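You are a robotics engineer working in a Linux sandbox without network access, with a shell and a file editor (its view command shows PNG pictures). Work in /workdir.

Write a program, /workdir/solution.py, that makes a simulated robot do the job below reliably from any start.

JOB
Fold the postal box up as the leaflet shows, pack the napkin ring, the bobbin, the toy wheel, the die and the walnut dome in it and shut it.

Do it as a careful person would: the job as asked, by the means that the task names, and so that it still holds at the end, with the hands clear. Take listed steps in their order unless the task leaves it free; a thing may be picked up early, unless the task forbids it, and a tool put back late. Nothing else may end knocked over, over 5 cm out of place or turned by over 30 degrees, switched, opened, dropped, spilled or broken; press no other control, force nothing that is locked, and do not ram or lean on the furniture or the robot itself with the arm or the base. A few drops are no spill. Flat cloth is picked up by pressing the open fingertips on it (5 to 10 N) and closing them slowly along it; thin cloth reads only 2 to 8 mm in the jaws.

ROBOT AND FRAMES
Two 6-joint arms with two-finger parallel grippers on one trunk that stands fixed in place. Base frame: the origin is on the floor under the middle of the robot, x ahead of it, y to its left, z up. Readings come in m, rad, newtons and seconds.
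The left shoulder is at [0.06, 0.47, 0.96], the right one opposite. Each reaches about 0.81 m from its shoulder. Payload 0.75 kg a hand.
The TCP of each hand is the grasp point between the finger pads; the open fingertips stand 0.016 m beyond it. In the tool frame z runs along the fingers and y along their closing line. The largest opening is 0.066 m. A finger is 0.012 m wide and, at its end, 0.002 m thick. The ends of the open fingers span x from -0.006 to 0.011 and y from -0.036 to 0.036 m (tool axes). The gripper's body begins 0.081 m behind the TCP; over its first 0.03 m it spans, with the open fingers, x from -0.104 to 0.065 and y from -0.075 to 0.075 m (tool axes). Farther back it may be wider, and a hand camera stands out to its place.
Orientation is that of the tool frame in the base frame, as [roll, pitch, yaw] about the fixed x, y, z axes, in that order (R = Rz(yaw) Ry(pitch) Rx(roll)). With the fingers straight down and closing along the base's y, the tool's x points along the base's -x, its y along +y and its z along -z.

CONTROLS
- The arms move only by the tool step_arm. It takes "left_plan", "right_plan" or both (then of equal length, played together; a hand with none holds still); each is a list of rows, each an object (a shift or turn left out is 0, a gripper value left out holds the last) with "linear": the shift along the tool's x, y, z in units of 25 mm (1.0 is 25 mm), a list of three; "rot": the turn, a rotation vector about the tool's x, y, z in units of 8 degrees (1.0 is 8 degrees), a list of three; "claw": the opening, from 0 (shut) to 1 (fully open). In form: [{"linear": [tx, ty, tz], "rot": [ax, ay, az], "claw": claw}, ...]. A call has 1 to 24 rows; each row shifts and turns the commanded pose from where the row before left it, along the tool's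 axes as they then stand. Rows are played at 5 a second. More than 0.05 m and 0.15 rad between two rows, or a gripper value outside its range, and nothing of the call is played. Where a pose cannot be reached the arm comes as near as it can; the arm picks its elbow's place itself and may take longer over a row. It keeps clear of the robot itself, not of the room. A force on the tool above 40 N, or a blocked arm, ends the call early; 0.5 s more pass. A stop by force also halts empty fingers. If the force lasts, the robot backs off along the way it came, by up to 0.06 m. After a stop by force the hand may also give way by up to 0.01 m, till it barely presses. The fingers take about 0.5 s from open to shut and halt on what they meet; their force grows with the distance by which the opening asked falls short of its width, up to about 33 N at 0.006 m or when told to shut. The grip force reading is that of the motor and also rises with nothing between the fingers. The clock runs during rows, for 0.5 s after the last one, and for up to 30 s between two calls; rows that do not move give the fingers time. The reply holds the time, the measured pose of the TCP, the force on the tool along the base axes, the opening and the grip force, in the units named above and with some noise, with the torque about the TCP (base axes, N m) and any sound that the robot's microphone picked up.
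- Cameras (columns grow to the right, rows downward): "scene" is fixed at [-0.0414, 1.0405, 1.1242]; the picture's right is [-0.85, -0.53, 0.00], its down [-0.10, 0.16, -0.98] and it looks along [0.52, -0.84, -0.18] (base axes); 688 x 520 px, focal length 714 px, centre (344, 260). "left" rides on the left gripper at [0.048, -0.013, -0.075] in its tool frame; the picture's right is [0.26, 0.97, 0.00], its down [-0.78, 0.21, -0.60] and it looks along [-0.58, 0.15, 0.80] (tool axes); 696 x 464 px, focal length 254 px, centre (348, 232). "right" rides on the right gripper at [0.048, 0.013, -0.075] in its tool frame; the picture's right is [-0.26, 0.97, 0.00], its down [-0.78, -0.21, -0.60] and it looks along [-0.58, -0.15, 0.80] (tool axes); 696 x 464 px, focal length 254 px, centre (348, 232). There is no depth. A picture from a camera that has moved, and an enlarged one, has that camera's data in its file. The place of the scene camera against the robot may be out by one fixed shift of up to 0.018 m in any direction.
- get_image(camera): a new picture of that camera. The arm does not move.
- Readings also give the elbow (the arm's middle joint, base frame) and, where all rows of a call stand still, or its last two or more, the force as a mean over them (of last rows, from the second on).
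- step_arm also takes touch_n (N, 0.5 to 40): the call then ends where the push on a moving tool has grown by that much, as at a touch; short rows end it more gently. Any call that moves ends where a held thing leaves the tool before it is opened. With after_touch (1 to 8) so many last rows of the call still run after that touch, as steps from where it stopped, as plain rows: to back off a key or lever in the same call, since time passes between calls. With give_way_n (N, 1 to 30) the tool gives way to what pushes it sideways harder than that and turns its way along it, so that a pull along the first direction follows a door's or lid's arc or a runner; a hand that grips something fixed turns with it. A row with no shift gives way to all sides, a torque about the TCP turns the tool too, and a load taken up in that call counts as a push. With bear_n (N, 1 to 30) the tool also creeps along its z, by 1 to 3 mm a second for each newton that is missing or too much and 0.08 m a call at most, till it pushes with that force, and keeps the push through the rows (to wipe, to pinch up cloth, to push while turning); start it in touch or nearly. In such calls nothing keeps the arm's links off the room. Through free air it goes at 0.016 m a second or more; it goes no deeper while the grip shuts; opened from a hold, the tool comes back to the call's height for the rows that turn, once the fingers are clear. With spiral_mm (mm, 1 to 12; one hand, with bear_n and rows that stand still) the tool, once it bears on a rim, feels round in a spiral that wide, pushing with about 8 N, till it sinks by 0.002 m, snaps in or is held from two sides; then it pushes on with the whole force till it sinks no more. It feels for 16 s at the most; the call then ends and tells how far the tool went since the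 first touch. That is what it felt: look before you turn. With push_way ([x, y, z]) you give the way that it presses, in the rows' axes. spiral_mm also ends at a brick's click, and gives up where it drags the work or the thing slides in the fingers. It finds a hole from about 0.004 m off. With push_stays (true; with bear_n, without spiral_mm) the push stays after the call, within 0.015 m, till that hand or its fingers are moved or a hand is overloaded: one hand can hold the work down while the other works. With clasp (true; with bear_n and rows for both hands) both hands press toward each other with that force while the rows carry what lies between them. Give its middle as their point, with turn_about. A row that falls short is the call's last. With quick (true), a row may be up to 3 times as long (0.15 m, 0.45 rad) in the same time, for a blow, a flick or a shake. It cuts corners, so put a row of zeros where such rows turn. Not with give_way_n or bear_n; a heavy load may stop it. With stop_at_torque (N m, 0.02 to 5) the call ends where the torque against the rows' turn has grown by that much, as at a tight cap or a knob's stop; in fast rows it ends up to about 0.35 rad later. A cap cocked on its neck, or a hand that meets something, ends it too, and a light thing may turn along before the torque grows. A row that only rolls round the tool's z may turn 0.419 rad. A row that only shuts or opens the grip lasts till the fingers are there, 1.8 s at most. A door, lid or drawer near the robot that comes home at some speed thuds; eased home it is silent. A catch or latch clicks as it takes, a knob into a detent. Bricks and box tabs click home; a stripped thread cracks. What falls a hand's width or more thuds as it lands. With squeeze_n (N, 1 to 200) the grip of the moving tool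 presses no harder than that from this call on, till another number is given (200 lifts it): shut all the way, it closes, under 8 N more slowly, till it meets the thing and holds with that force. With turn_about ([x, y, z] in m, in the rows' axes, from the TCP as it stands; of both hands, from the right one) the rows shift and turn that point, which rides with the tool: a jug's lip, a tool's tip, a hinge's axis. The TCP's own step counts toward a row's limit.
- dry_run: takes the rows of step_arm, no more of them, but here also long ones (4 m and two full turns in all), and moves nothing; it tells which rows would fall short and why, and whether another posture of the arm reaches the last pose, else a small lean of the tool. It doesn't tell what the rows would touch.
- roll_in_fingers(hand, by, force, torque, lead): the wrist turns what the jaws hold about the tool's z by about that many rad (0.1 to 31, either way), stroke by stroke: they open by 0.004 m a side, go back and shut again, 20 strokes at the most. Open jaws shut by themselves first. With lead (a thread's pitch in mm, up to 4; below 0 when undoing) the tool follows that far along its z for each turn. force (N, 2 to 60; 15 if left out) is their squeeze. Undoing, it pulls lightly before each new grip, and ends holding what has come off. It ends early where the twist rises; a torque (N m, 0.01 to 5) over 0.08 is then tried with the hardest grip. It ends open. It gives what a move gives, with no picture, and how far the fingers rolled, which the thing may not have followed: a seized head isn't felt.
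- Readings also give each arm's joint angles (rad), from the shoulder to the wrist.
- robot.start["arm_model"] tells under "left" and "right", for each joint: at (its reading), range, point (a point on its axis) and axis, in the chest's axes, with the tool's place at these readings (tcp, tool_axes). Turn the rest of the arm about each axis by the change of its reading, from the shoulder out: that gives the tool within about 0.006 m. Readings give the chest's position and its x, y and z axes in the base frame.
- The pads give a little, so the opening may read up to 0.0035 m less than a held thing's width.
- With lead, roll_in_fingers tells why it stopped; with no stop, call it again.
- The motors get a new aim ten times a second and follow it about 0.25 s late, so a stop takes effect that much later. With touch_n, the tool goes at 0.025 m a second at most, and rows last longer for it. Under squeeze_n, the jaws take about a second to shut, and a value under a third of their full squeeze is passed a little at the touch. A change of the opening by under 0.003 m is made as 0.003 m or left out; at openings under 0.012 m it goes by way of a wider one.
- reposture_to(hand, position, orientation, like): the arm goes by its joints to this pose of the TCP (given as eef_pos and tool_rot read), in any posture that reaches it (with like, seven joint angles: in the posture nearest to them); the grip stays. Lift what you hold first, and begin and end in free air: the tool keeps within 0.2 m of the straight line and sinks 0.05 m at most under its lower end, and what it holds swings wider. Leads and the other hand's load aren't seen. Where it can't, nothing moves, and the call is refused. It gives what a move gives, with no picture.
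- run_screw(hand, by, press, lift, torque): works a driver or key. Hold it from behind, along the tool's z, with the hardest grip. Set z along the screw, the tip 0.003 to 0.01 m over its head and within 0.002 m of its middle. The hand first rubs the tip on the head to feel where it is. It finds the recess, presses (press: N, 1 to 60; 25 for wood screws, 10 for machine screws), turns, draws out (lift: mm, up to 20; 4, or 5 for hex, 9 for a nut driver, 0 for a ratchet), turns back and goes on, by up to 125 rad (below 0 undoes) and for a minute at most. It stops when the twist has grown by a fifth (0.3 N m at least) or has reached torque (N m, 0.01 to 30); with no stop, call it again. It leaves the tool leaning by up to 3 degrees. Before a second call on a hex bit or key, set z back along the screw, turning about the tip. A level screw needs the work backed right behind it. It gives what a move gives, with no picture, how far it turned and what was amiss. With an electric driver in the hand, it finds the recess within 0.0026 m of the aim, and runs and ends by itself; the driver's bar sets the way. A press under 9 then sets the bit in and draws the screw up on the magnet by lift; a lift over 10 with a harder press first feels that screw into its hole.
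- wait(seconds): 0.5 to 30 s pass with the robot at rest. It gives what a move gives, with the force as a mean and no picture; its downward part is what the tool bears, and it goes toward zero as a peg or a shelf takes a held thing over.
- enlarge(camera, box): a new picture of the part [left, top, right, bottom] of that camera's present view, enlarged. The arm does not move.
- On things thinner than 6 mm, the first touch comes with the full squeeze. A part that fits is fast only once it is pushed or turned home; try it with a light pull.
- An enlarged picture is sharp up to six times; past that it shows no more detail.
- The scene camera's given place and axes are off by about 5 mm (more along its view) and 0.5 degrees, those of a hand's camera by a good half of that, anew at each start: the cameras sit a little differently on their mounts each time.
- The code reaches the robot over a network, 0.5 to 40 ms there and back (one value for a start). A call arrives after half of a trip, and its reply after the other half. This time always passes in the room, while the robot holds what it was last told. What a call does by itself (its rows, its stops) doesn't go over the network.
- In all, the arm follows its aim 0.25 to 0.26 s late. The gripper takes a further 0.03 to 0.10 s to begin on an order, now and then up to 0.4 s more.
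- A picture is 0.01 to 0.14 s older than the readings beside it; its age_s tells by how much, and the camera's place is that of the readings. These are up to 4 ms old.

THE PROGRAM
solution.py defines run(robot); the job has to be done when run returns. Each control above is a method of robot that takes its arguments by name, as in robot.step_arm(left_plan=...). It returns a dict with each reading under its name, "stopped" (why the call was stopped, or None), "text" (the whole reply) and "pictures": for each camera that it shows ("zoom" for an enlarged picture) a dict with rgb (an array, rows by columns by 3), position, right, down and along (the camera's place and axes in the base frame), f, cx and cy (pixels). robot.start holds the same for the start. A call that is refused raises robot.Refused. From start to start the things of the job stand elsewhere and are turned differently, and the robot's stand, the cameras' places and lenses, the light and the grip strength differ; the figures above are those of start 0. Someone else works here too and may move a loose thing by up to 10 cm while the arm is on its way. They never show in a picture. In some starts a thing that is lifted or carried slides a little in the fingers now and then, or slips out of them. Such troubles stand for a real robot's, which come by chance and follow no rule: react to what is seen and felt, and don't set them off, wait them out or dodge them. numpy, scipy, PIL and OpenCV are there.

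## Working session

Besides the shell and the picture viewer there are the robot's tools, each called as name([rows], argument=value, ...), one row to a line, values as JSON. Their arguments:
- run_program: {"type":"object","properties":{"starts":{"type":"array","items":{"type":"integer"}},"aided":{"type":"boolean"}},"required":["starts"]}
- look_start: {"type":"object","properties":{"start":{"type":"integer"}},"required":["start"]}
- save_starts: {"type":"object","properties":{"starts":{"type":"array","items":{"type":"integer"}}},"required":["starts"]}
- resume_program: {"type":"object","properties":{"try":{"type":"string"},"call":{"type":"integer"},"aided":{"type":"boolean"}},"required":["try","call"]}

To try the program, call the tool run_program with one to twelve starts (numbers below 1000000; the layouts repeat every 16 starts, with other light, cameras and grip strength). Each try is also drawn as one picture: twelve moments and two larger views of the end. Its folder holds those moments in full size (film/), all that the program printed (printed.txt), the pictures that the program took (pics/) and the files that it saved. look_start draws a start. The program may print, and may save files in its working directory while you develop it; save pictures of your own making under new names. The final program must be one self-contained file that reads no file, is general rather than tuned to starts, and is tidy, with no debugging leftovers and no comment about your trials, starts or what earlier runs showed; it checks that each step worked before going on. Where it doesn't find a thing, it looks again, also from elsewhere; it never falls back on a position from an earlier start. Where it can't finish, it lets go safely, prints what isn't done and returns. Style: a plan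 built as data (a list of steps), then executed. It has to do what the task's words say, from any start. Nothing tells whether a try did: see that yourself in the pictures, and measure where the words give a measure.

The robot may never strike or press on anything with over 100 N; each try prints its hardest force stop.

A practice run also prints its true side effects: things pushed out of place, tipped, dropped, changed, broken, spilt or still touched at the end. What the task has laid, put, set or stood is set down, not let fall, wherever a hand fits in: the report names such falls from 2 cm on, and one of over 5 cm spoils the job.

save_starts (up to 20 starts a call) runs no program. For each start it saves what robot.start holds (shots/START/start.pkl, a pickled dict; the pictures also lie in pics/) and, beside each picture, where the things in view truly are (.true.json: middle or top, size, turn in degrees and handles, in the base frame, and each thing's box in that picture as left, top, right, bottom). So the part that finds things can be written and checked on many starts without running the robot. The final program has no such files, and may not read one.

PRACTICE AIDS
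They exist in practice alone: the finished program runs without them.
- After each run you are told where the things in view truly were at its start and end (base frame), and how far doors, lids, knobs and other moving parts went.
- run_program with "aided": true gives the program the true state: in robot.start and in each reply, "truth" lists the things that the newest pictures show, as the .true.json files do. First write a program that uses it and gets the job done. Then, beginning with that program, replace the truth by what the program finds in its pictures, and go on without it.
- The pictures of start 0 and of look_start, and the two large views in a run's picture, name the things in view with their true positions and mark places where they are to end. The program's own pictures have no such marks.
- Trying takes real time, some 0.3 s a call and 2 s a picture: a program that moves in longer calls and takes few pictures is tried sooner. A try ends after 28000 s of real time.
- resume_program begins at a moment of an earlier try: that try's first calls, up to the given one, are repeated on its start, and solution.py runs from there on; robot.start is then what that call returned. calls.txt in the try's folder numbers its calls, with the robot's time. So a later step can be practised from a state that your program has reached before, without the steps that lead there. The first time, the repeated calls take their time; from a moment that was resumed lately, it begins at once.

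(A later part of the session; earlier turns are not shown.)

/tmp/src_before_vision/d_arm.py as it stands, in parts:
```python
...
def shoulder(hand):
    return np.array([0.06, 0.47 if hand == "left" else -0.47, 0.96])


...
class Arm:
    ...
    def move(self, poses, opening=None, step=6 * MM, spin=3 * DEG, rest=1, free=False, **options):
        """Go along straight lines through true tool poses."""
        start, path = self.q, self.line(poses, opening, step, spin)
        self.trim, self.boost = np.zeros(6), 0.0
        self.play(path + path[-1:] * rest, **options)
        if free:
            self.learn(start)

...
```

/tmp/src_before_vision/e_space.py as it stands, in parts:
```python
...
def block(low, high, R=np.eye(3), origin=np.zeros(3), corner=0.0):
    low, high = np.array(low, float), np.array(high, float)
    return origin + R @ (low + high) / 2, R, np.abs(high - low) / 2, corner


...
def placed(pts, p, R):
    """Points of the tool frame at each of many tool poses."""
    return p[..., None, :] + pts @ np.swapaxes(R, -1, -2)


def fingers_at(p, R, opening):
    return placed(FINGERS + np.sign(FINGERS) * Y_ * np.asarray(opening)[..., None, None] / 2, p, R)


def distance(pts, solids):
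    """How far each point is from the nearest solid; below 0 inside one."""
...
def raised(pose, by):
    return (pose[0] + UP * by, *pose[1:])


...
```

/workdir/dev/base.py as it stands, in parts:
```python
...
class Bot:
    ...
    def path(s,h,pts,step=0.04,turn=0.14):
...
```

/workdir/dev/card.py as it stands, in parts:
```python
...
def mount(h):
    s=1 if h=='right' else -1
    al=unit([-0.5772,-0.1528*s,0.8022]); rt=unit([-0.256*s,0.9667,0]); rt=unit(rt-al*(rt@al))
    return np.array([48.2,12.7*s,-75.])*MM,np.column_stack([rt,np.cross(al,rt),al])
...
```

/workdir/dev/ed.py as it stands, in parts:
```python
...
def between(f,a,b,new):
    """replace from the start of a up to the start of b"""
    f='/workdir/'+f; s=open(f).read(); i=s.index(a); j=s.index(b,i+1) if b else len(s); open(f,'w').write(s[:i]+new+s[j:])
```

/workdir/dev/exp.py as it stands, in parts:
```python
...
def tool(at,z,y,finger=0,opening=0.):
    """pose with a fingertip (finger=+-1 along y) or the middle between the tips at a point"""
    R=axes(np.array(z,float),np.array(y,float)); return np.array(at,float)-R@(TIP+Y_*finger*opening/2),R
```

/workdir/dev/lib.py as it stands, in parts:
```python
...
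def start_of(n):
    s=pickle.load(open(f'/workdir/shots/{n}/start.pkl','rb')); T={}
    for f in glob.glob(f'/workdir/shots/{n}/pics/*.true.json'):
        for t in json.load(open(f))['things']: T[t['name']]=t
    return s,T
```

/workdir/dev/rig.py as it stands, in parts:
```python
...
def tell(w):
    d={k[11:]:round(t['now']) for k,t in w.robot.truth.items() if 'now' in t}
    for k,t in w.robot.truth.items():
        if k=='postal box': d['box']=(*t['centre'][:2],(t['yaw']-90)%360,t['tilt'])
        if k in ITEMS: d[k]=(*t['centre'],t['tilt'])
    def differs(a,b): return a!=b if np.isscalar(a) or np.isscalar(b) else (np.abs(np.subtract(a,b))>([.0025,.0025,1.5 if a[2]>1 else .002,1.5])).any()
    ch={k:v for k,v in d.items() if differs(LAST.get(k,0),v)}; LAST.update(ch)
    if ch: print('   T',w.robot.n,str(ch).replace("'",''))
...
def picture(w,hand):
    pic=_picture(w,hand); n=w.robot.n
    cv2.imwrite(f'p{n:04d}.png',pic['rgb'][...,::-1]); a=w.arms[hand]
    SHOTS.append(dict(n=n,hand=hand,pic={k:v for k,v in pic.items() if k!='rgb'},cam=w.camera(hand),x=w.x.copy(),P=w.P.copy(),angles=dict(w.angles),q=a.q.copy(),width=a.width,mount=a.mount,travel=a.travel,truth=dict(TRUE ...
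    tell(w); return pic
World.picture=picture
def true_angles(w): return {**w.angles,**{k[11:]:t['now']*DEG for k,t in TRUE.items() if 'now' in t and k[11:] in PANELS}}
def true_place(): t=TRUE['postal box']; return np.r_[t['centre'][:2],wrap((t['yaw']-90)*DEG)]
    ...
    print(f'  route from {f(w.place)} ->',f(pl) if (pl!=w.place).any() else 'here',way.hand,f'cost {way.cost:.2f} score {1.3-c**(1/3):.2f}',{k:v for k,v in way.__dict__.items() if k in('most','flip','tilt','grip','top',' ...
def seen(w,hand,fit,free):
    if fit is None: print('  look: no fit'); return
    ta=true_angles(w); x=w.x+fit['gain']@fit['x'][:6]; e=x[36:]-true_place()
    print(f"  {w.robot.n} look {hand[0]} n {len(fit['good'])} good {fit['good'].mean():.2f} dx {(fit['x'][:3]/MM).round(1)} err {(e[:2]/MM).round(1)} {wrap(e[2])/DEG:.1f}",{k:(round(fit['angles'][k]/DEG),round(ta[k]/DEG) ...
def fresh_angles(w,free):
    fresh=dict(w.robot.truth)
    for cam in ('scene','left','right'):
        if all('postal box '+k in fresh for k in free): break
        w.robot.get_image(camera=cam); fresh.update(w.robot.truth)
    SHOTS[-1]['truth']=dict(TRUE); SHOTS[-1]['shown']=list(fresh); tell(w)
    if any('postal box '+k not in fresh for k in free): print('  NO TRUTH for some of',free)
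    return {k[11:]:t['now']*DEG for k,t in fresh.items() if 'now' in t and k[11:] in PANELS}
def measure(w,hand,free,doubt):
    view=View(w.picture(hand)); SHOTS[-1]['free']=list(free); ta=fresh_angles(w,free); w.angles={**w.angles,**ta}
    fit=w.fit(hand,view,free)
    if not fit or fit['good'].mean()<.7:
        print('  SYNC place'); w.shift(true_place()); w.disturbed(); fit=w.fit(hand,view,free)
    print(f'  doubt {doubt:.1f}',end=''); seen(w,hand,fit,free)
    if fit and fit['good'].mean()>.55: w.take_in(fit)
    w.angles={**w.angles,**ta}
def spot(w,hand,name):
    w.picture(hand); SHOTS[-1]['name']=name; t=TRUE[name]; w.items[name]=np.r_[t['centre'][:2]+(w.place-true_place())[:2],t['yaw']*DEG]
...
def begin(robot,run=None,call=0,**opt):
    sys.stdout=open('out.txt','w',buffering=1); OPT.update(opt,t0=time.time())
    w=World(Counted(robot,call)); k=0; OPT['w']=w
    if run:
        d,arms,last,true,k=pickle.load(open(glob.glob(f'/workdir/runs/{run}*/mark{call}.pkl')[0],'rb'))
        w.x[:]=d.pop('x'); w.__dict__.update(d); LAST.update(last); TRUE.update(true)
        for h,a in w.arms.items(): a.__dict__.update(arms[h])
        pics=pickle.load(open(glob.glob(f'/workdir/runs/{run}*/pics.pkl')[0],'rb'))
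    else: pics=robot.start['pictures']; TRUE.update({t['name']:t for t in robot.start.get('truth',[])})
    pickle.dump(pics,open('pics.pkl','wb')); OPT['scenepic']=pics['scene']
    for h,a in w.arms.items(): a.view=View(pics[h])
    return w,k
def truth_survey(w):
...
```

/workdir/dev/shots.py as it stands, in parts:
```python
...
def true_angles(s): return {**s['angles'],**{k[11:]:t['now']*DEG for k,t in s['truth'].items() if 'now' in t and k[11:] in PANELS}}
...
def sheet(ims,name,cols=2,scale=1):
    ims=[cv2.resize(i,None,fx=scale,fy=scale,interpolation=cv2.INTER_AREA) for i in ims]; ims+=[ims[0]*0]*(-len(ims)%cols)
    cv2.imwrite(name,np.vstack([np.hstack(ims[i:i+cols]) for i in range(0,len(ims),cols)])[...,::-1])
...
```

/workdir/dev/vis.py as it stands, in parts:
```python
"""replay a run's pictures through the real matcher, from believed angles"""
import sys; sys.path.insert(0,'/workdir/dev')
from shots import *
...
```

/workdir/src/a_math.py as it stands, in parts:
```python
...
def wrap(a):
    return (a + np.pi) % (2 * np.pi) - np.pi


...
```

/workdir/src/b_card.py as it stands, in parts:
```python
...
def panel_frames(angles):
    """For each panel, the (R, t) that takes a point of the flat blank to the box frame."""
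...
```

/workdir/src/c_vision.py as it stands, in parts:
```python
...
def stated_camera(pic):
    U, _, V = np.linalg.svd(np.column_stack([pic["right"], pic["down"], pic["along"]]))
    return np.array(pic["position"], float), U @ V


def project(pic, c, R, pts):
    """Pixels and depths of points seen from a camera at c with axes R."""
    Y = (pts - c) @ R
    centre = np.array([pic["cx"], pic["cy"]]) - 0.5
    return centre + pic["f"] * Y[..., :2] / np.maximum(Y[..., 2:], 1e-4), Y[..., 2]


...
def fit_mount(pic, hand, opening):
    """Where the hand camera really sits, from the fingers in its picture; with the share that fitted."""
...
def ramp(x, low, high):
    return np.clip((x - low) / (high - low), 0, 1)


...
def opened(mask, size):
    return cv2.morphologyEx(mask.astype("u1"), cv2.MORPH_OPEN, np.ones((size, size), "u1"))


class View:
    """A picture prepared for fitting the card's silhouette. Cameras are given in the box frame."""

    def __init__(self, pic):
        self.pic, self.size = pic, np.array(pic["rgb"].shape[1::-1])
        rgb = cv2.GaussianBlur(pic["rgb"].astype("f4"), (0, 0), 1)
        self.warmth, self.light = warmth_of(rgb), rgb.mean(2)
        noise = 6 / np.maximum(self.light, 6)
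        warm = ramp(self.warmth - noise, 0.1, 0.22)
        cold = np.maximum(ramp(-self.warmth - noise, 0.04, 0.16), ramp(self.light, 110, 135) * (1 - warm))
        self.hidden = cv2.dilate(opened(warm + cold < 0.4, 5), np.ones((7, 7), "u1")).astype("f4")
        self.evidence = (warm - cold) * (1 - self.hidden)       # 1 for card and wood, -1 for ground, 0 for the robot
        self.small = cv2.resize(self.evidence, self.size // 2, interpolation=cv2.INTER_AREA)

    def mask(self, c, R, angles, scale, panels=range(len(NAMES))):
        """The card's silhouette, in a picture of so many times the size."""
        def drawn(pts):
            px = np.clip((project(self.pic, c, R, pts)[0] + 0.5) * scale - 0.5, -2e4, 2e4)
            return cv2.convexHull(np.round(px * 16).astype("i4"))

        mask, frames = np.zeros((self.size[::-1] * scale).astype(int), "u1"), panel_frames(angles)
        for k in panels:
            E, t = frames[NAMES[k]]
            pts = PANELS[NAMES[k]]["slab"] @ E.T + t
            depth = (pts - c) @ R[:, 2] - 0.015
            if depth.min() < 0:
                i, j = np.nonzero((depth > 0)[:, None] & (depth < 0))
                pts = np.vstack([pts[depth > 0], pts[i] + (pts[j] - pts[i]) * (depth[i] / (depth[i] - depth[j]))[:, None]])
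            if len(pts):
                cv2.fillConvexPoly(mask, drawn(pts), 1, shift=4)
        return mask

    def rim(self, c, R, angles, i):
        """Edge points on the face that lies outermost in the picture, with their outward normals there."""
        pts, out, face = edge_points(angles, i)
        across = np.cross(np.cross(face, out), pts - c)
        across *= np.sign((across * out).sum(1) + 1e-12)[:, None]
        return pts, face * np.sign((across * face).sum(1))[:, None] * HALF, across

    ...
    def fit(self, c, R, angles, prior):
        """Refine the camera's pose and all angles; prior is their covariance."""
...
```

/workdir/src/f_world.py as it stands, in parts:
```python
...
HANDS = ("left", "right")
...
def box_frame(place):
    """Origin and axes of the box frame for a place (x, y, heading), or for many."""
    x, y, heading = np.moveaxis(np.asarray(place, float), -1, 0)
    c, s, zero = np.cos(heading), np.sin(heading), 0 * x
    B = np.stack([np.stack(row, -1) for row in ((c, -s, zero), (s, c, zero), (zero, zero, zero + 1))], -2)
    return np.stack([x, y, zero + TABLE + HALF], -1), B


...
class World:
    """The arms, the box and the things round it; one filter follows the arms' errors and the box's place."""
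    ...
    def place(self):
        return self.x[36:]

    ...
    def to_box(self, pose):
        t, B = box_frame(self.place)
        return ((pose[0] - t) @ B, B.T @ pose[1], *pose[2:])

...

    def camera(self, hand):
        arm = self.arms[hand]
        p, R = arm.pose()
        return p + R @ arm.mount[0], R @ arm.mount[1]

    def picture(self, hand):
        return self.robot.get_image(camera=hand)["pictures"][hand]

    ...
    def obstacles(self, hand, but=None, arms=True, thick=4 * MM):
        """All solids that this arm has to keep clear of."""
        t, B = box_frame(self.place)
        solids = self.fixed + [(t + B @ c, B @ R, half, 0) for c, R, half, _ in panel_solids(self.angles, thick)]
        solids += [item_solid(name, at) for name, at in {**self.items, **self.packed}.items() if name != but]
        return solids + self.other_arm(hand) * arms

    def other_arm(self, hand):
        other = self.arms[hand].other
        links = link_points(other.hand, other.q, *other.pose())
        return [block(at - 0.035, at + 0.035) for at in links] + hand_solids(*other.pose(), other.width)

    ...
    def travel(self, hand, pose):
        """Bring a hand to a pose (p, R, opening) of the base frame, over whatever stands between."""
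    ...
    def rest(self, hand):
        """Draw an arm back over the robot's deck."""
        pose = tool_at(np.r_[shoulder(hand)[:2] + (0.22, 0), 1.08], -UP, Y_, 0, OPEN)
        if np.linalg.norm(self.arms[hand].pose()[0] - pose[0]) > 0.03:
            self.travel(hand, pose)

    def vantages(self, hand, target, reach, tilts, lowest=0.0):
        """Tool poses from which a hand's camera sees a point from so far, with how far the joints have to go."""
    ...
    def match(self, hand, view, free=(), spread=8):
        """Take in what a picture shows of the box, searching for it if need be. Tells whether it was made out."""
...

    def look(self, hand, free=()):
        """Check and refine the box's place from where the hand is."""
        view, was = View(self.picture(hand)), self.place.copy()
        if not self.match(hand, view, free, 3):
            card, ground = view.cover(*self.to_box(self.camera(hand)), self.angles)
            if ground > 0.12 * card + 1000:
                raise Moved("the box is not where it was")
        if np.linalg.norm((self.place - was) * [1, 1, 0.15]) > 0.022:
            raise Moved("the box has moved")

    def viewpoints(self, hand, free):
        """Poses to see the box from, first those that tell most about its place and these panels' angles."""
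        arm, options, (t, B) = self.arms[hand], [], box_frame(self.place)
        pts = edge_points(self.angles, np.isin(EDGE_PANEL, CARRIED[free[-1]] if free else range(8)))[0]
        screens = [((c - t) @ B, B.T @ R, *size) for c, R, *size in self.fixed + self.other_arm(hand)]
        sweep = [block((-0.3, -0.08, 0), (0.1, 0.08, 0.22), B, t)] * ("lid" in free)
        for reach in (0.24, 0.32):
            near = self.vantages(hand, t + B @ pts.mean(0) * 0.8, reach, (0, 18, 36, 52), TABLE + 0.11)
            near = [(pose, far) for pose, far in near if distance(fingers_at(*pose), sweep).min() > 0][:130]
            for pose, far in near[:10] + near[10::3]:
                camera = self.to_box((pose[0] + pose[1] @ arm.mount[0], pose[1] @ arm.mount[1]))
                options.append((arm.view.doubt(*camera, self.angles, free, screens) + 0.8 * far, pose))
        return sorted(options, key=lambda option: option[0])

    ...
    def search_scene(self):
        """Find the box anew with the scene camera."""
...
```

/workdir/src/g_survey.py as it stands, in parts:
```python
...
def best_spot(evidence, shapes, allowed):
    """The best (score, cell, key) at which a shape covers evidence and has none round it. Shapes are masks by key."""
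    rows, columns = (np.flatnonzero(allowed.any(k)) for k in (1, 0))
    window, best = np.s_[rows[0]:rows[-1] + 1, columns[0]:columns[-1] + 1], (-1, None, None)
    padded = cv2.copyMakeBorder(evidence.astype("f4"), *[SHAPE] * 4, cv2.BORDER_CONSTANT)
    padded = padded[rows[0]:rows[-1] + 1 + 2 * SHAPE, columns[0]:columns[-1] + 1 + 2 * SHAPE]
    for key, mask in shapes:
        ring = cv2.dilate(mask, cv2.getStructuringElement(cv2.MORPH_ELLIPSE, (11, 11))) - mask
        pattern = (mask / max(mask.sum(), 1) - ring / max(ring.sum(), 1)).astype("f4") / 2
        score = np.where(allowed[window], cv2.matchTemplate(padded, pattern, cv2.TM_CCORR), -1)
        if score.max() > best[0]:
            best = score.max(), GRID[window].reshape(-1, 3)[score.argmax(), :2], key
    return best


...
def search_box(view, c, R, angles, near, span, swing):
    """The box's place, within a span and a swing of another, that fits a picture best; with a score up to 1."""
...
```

View /tmp/a.png

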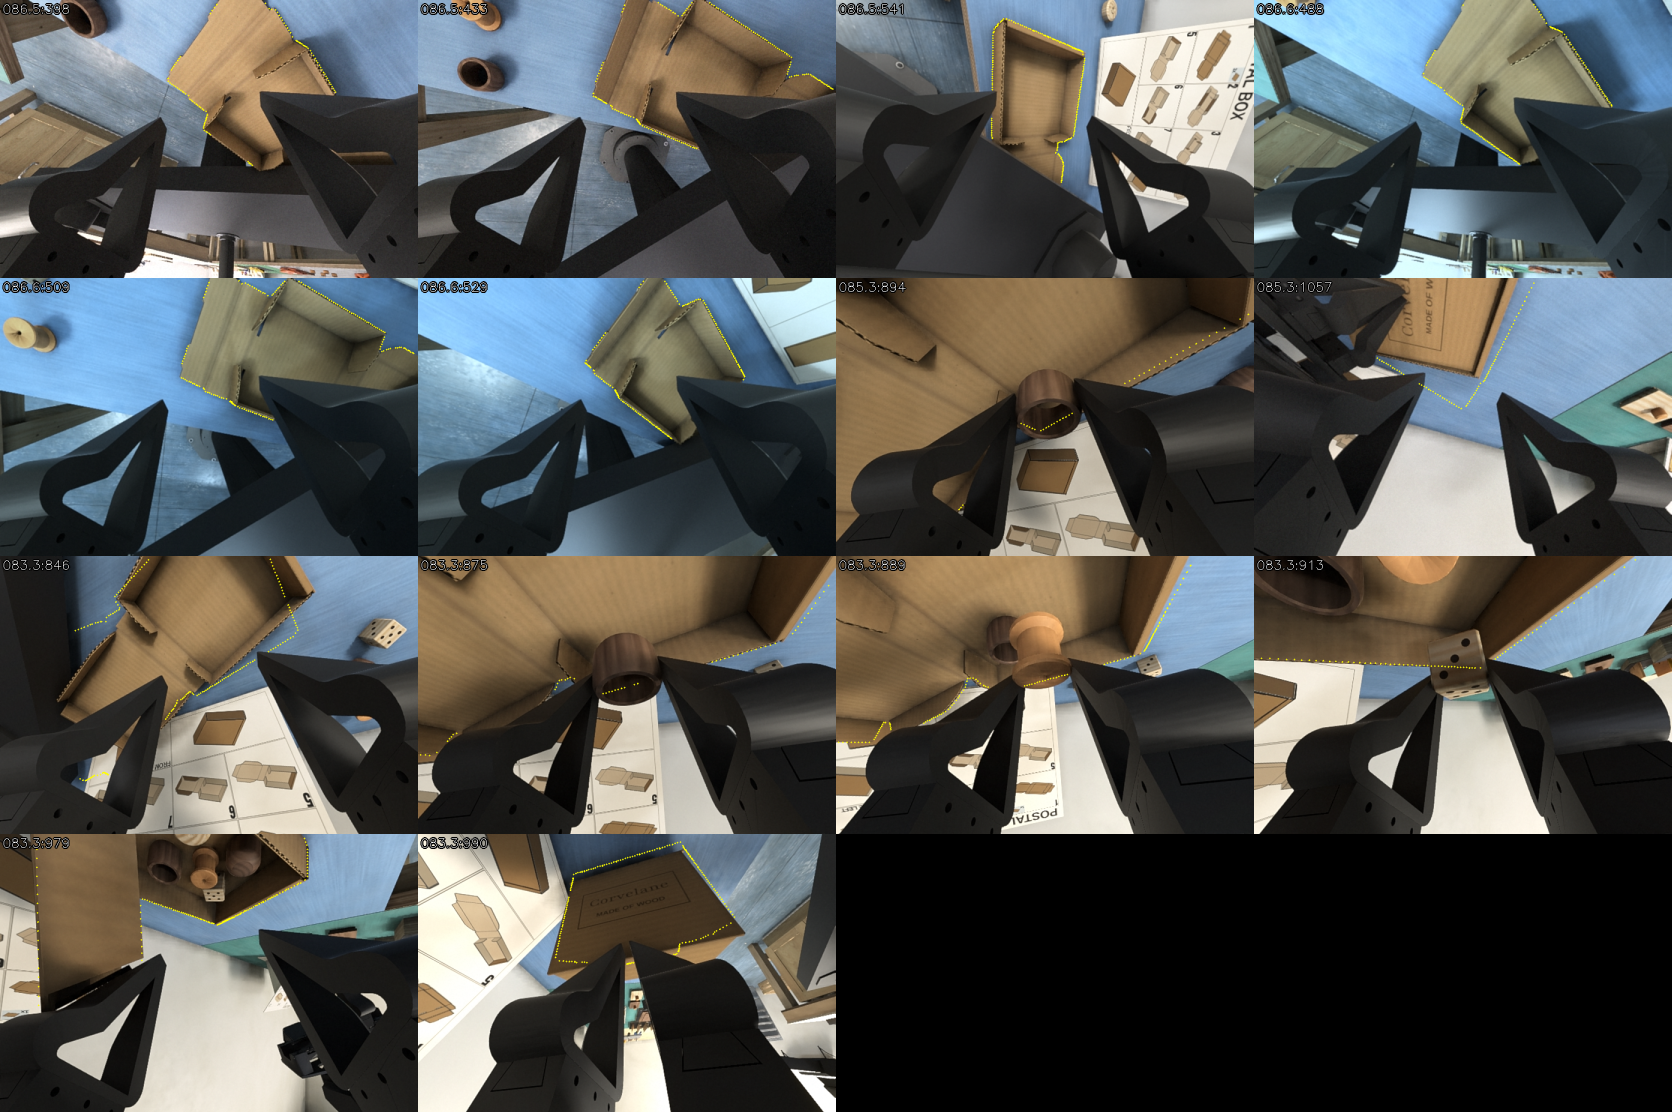

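```bash
cd /workdir; cat > /tmp/e.py <<'E'
import sys; sys.path.insert(0,'/workdir/dev'); from ed import *
f='src/c_vision.py'
between(f,'''    def mask(self''','''    def rim(''','''    def drawn(self, c, R, bodies, scale=1):
        """The silhouette of convex bodies, each given by points, in a picture of so many times the size."""
        mask = np.zeros((self.size[::-1] * scale).astype(int), "u1")
        for pts in bodies:
            depth = (pts - c) @ R[:, 2] - 0.015
            if depth.min() < 0:
                i, j = np.nonzero((depth > 0)[:, None] & (depth < 0))
                pts = np.vstack([pts[depth > 0], pts[i] + (pts[j] - pts[i]) * (depth[i] / (depth[i] - depth[j]))[:, None]])
            if len(pts):
                px = np.clip((project(self.pic, c, R, pts)[0] + 0.5) * scale - 0.5, -2e4, 2e4)
                cv2.fillConvexPoly(mask, cv2.convexHull(np.round(px * 16).astype("i4")), 1, shift=4)
        return mask

    def mask(self, c, R, angles, scale, panels=range(len(NAMES))):
        """The card's silhouette."""
        frames = list(panel_frames(angles).values())
        return self.drawn(c, R, [PANELS[NAMES[k]]["slab"] @ frames[k][0].T + frames[k][1] for k in panels], scale)

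''')
between(f,'''        self.hidden = cv2.dilate(opened''','''    def drawn(''','''        self.hidden, self.evidence = 0, warm - cold             # 1 for card and wood, -1 for ground, 0 for the robot
        self.hide(grown(opened(warm + cold < 0.4, 5), 3))

    def hide(self, mask):
        self.hidden = np.maximum(self.hidden, mask).astype("f4")
        self.evidence = self.evidence * (1 - self.hidden)
        self.small = cv2.resize(self.evidence, self.size // 2, interpolation=cv2.INTER_AREA)

''')
sub(f,'''class View:''','''def grown(mask, by):
    return cv2.dilate(mask.astype("u1"), cv2.getStructuringElement(cv2.MORPH_ELLIPSE, (2 * by + 1,) * 2))


class View:''')
sub('src/g_survey.py',"cv2.dilate(mask, cv2.getStructuringElement(cv2.MORPH_ELLIPSE, (11, 11))) - mask","grown(mask, 5) - mask")
f='src/f_world.py'
sub(f,'''    def camera(self, hand):
        arm = self.arms[hand]
        p, R = arm.pose()
''','''    def camera(self, hand, pose=None):
        """Where a hand's camera is, or would be at a pose of the tool."""
        arm = self.arms[hand]
        p, R = pose[:2] if pose else arm.pose()
''')
sub(f,'''                camera = self.to_box((pose[0] + pose[1] @ arm.mount[0], pose[1] @ arm.mount[1]))
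''','''                camera = self.to_box(self.camera(hand, pose))
''')
sub(f,'''    def look(self, hand, free=()):
        """Check and refine the box's place from where the hand is."""
        view, was = View(self.picture(hand)), self.place.copy()
''','''    def look(self, hand, free=(), held=()):
        """Check and refine the box's place from where the hand is; held are the bodies in its fingers."""
        view, was = View(self.picture(hand)), self.place.copy()
        view.hide(grown(view.drawn(*self.camera(hand), held), 10))
''')
open('/workdir/src/g_survey.py','a').write('''

def finger_mask(view, arm, opening):
    """Where a hand's fingers are in its picture."""
    pts = fingers_at(np.zeros(3), np.eye(3), opening)
    return view.drawn(*arm.mount, np.split(pts, 2))


def overlook(world, hand, pts, worth, reach, lowest=0.0):
    """Go where a hand's camera shows the most of these points of the table. Gives the view and how well each shows."""
    arm, best = world.arms[hand], (0, None, None)
    screens = world.obstacles(hand)[:len(world.fixed)] + world.other_arm(hand)
    near = world.vantages(hand, worth @ pts / worth.sum(), reach, (0, 15, 30, 45), lowest)
    for pose, far in near[::len(near) // 150 + 1]:
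        c, R = world.camera(hand, pose)
        px, depth = project(arm.view.pic, c, R, pts)
        x, y = np.clip(px, 0, arm.view.size - 1).astype(int).T
        shows = (px > 15).all(1) & (px < arm.view.size - 15).all(1) & (depth > 0) & (arm.view.hidden[y, x] == 0)
        shows &= distance(c + (pts - c)[:, None] * np.linspace(0.5, 0.93, 6)[:, None], screens).min(1) > 0
        shows = shows * ramp((c[2] - TABLE) / np.linalg.norm(pts - c, axis=1), 0.45, 0.9)
        best = max(best, (shows @ worth / worth.sum() / (1 + 0.08 * far), pose, shows), key=lambda option: option[0])
    if best[1] is None:
        return None, 0 * worth
    world.travel(hand, best[1])
    return View(world.picture(hand)), best[2]


def first_looks(world):
    """Find the blank and look the table over from high above, since nothing else is known yet."""
    for hand, arm in world.arms.items():
        pic = world.robot.start["pictures"][hand]
        arm.mount, arm.view = fit_mount(pic, hand, arm.width)[0], View(pic)
        arm.view.hidden = grown(finger_mask(arm.view, arm, OPEN), 12)
        arm.move([raised(arm.pose(), max(1.08 - arm.pose()[0][2], 0.02))], step=25 * MM, free=True)
    for hand in HANDS:
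        world.rest(hand)
    world.place[:] = 0.4, 0, 0
    world.search_scene()
    t, B = box_frame(world.place)
    away = np.sign(B[0, 1])                                     # the side of the blank that is far from the robot
    world.fixed = ROBOT + [block((-1, away * 0.2, 0), (1, away, 1), B, t), block((-1, -1, 0), (1, 1, 0.01), B, t)]
    pts = np.array([(u, v * away, 0) for u in np.arange(-0.3, 0.6, 0.05) for v in np.arange(-0.2, 0.3, 0.05)])
    blank, views = (np.abs(pts[:, 1]) < 0.13) & (pts[:, 0] < 0.2), []
    near, far = sorted(HANDS, key=lambda hand: np.linalg.norm(shoulder(hand) - t))
    worth = 1 + 2.0 * blank
    for hand in (near, near, far):
        world.rest(world.arms[hand].other.hand)
        view, shows = overlook(world, hand, placed(pts, *box_frame(world.place)), worth + 0.7 * blank, 0.44, 1.05)
        if view and world.match(hand, view):
            views.append((hand, world.arms[hand].q, view))
            worth = worth * (1 - 0.9 * shows)
    return views
''')
f='dev/rig.py'
between(f,'def seen(','def fresh_angles','''def seen(w,hand,fit,free):
    if SHOTS: SHOTS[-1]['free']=list(free)
    if fit is None: print(f'  {w.robot.n} look: no fit'); return
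    ta=true_angles(w); x=w.x+fit['gain']@fit['x'][:6]; e=x[36:]-true_place() if TRUE else np.zeros(3)
    print(f"  {w.robot.n} look {hand[0]} n {fit['count']} good {fit['good']:.2f}{'' if fit['sound'] else ' UNSOUND'} dx {(fit['x'][:3]/MM).round(1)} err {(e[:2]/MM).round(1)} {wrap(e[2])/DEG:.1f}",{k:(round(fit['angles'][k]/DEG),round(ta[k]/DEG) if 'postal box '+k in w.robot.truth else None) for k in free} or '')
''')
between(f,'def fresh_angles','def spot(','''def measure(w,hand,free,doubt):
    view=View(w.picture(hand)); print(f'  doubt {doubt:.1f}',end=''); return w.match(hand,view,free)
''')
sub(f,"    cv2.imwrite(f'p{n:04d}.png',pic['rgb'][...,::-1]); a=w.arms[hand]\n","    cv2.imwrite(f'p{n:04d}.png',pic['rgb'][...,::-1])\n    if hand=='scene': tell(w); return pic\n    a=w.arms[hand]\n")
sub(f,"    for h,a in w.arms.items(): a.view=View(pics[h])\n","    for h,a in w.arms.items(): a.view=View(pics[h]); a.view.hidden=grown(finger_mask(a.view,a,OPEN),12)\n")
E
python /tmp/e.py; cat > /tmp/t.py <<'E'
import sys; sys.path.insert(0,'/workdir/dev')
from shots import *
ims=[]
for n in range(16):
    s,T=start_of(n); pic=s['pictures']['scene']; v=View(pic); t0=time.time(); sc,pl=search_box(v,*stated_camera(pic),{},np.array([.4,0,0]),.9,180); t=T['postal box']
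    print(n,round(sc,2),((pl[:2]-t['centre'][:2])/MM).round(),round(wrap(pl[2]-(t['yaw']-90)*DEG)/DEG),round(time.time()-t0,1),end=' | ')
for n in (2,9):
    s,T=start_of(n)
    for h in HANDS:
        w=World(type('R',(),dict(start=s))); a=w.arms[h]; pic=s['pictures'][h]; a.mount=fit_mount(pic,h,a.width)[0]; im=pic['rgb'].copy(); m=finger_mask(View(pic),a,OPEN); im[m>0]=im[m>0]//2+[100,0,0]; ims.append(im)
sheet(ims,'/tmp/a.png',4,.5)
E
python /tmp/t.py
```

```text
0 0.9 [13. -1.] 1 0.2 | 1 0.51 [  6. -10.] 0 0.2 | 2 0.68 [-5.  6.] 0 0.2 | 3 0.53 [ -7. -53.] 4 0.2 | 4 0.54 [ 5. 38.] 2 0.2 | 5 0.66 [-10. -27.] 2 0.2 | 6 0.52 [-11. -10.] -1 0.2 | 7 0.52 [  0. -23.] 5 0.2 | 8 0.5 [  7. -49.] 0 0.2 | 9 0.59 [ -1. -23.] 1 0.2 | 10 0.56 [-10.   2.] -1 0.2 | 11 0.7 [ 3. 20.] -1 0.2 | 12 0.58 [-1. -7.] 3 0.2 | 13 0.51 [ 22. -33.] 2 0.2 | 14 0.87 [17.  0.] 1 0.2 | 15 0.62 [  8. -43.] 4 0.2 | 
```

View /tmp/a.png

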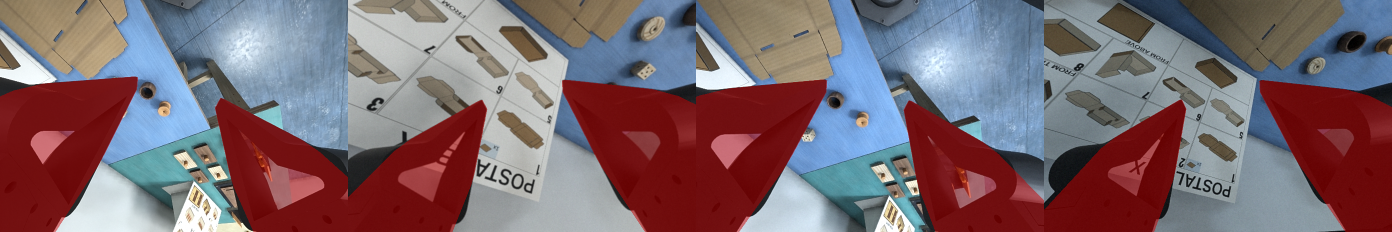

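```bash
cd /workdir && wc -l src/*.py dev/*.py && cat src/a_math.py src/g_survey.py
```

```text
    71 src/a_math.py
    95 src/b_card.py
   238 src/c_vision.py
   257 src/d_arm.py
   140 src/e_space.py
   293 src/f_world.py
   105 src/g_survey.py
   238 src/i_fold.py
   504 src/j_two.py
   174 src/k_items.py
   307 src/l_plan.py
    44 src/m_run.py
    73 dev/base.py
    17 dev/cal1.py
    34 dev/cal2.py
    21 dev/cal3.py
   141 dev/card.py
    46 dev/dry.py
     5 dev/ed.py
    29 dev/env1.py
    68 dev/exp.py
     6 dev/fake.py
    54 dev/fing1.py
     7 dev/fl.py
    44 dev/geo1.py
    13 dev/geo2.py
    23 dev/geo3.py
    26 dev/id.py
    26 dev/id2.py
     7 dev/id3.py
    18 dev/jl.py
     7 dev/jl2.py
     8 dev/lg.py
     8 dev/lib.py
    13 dev/mont.py
    15 dev/mount.py
    12 dev/plot.py
   132 dev/prim.py
    31 dev/prim2.py
    82 dev/prim3.py
   100 dev/prim4.py
    57 dev/prim5.py
    33 dev/prim6.py
   138 dev/prim7.py
   133 dev/prim8.py
    27 dev/recal.py
    20 dev/reg.py
    15 dev/reg2.py
   102 dev/rig.py
    33 dev/shots.py
    17 dev/stand.py
    26 dev/vis.py
  4133 total
import re
from copy import copy
from itertools import product

import cv2
import numpy as np
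from scipy.linalg import block_diag
from scipy.optimize import least_squares, linear_sum_assignment
from scipy.spatial import cKDTree
from scipy.spatial.transform import Rotation

MM = 1e-3
DEG = np.pi / 180
X_, Y_, UP = np.eye(3)
TABLE = 0.74                    # height of the table top
HALF = 1.5 * MM                 # half the thickness of the card


class Failed(Exception):
    """A step could not be carried out."""


class Moved(Failed):
    """Something is not where it was last seen, so the step has to be planned anew."""


def cross(a, b):
    return np.array([a[1] * b[2] - a[2] * b[1], a[2] * b[0] - a[0] * b[2], a[0] * b[1] - a[1] * b[0]])


def skew(v):
    return np.array([[0, -v[2], v[1]], [v[2], 0, -v[0]], [-v[1], v[0], 0]])


def turn(v):
    """Rotation matrix of a rotation vector."""
    angle = np.sqrt(v[0] ** 2 + v[1] ** 2 + v[2] ** 2)
    if angle < 1e-12:
        return np.eye(3)
    k = skew(np.asarray(v) / angle)
    return np.eye(3) + np.sin(angle) * k + (1 - np.cos(angle)) * k @ k


def turn_of(R):
    """Rotation vector of a rotation matrix."""
    return Rotation.from_matrix(R).as_rotvec()


def unit(v):
    v = np.asarray(v, float)
    return v / np.linalg.norm(v)


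def wrap(a):
    return (a + np.pi) % (2 * np.pi) - np.pi


def axes(z, y):
    """Tool orientation with the fingers along z, closing as nearly along y as can be."""
    z = unit(z)
    y = unit(y - z * (y @ z))
    return np.column_stack([cross(y, z), y, z])


def inside(poly, pts):
    """Which of the 2D points lie in the polygon."""
    a, b = poly[None], np.roll(poly, -1, 0)[None]
    x, y = pts[:, 0, None], pts[:, 1, None]
    dy = b[..., 1] - a[..., 1]
    at = a[..., 0] + (y - a[..., 1]) * (b[..., 0] - a[..., 0]) / np.where(dy == 0, 1, dy)
    return (((a[..., 1] > y) != (b[..., 1] > y)) & (x < at)).sum(1) % 2 == 1


# ---------------------------------------------------------------- finding the box and the table

CELL = 4 * MM
SHAPE = 100                                                     # half the side of a shape's mask, cells
GRID = np.stack([*np.meshgrid(np.arange(-0.1, 1.1, CELL), np.arange(-0.9, 0.9, CELL), indexing="ij")], -1)
GRID = np.dstack([GRID, np.full(GRID.shape[:2], TABLE)])


def on_table(view, c, R, image):
    """An image as it lies on the table's plane, and which cells of it the picture shows."""
    px, depth = project(view.pic, c, R, GRID)
    mx, my = px.astype("f4").transpose(2, 0, 1)
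    hidden = cv2.remap(view.hidden, mx, my, cv2.INTER_NEAREST, borderValue=1)
    mx[depth < 0.02] = -9
    return cv2.remap(image, mx, my, cv2.INTER_LINEAR), (hidden == 0) & (depth > 0.02)


def best_spot(evidence, shapes, allowed):
    """The best (score, cell, key) at which a shape covers evidence and has none round it. Shapes are masks by key."""
    rows, columns = (np.flatnonzero(allowed.any(k)) for k in (1, 0))
    window, best = np.s_[rows[0]:rows[-1] + 1, columns[0]:columns[-1] + 1], (-1, None, None)
    padded = cv2.copyMakeBorder(evidence.astype("f4"), *[SHAPE] * 4, cv2.BORDER_CONSTANT)
    padded = padded[rows[0]:rows[-1] + 1 + 2 * SHAPE, columns[0]:columns[-1] + 1 + 2 * SHAPE]
    for key, mask in shapes:
        ring = grown(mask, 5) - mask
        pattern = (mask / max(mask.sum(), 1) - ring / max(ring.sum(), 1)).astype("f4") / 2
        score = np.where(allowed[window], cv2.matchTemplate(padded, pattern, cv2.TM_CCORR), -1)
        if score.max() > best[0]:
            best = score.max(), GRID[window].reshape(-1, 3)[score.argmax(), :2], key
    return best


def shape(polygons):
    mask = np.zeros((2 * SHAPE + 1,) * 2, "u1")
    for pts in polygons:
        cv2.fillPoly(mask, [np.round((pts[:, 1::-1] / CELL + SHAPE) * 8).astype("i4")], 1, shift=3)
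    return mask


def search_box(view, c, R, angles, near, span, swing):
    """The box's place, within a span and a swing of another, that fits a picture best; with a score up to 1."""
    def shadow(heading):
        t, B = box_frame([*near[:2], heading])
        pts = [(PANELS[name]["poly"] @ E[:, :2].T + at) @ B.T + t for name, (E, at) in frames.items()]
        return heading, shape(c - t + (p - c) * ((c[2] - TABLE) / np.maximum(c[2] - p[:, 2:], 0.02)) for p in pts)

    frames, step = panel_frames(angles), 3 if swing < 90 else 6
    headings = near[2] + np.arange(-swing, swing + 1, step) * DEG
    allowed = np.linalg.norm(GRID[..., :2] - near[:2], axis=2) <= span
    score, at, heading = best_spot(on_table(view, c, R, view.evidence)[0], map(shadow, headings), allowed)
    return score, np.r_[at, heading]


def finger_mask(view, arm, opening):
    """Where a hand's fingers are in its picture."""
    pts = fingers_at(np.zeros(3), np.eye(3), opening)
    return view.drawn(*arm.mount, np.split(pts, 2))


def overlook(world, hand, pts, worth, reach, lowest=0.0):
    """Go where a hand's camera shows the most of these points of the table. Gives the view and how well each shows."""
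    arm, best = world.arms[hand], (0, None, None)
    screens = world.obstacles(hand)[:len(world.fixed)] + world.other_arm(hand)
    near = world.vantages(hand, worth @ pts / worth.sum(), reach, (0, 15, 30, 45), lowest)
    for pose, far in near[::len(near) // 150 + 1]:
        c, R = world.camera(hand, pose)
        px, depth = project(arm.view.pic, c, R, pts)
        x, y = np.clip(px, 0, arm.view.size - 1).astype(int).T
        shows = (px > 15).all(1) & (px < arm.view.size - 15).all(1) & (depth > 0) & (arm.view.hidden[y, x] == 0)
        shows &= distance(c + (pts - c)[:, None] * np.linspace(0.5, 0.93, 6)[:, None], screens).min(1) > 0
        shows = shows * ramp((c[2] - TABLE) / np.linalg.norm(pts - c, axis=1), 0.45, 0.9)
        best = max(best, (shows @ worth / worth.sum() / (1 + 0.08 * far), pose, shows), key=lambda option: option[0])
    if best[1] is None:
        return None, 0 * worth
    world.travel(hand, best[1])
    return View(world.picture(hand)), best[2]


def first_looks(world):
    """Find the blank and look the table over from high above, since nothing else is known yet."""
    for hand, arm in world.arms.items():
        pic = world.robot.start["pictures"][hand]
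        arm.mount, arm.view = fit_mount(pic, hand, arm.width)[0], View(pic)
        arm.view.hidden = grown(finger_mask(arm.view, arm, OPEN), 12)
        arm.move([raised(arm.pose(), max(1.08 - arm.pose()[0][2], 0.02))], step=25 * MM, free=True)
    for hand in HANDS:
        world.rest(hand)
    world.place[:] = 0.4, 0, 0
    world.search_scene()
    t, B = box_frame(world.place)
    away = np.sign(B[0, 1])                                     # the side of the blank that is far from the robot
    world.fixed = ROBOT + [block((-1, away * 0.2, 0), (1, away, 1), B, t), block((-1, -1, 0), (1, 1, 0.01), B, t)]
    pts = np.array([(u, v * away, 0) for u in np.arange(-0.3, 0.6, 0.05) for v in np.arange(-0.2, 0.3, 0.05)])
    blank, views = (np.abs(pts[:, 1]) < 0.13) & (pts[:, 0] < 0.2), []
    near, far = sorted(HANDS, key=lambda hand: np.linalg.norm(shoulder(hand) - t))
    worth = 1 + 2.0 * blank
    for hand in (near, near, far):
        world.rest(world.arms[hand].other.hand)
        view, shows = overlook(world, hand, placed(pts, *box_frame(world.place)), worth + 0.7 * blank, 0.44, 1.05)
        if view and world.match(hand, view):
            views.append((hand, world.arms[hand].q, view))
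            worth = worth * (1 - 0.9 * shows)
    return views
```

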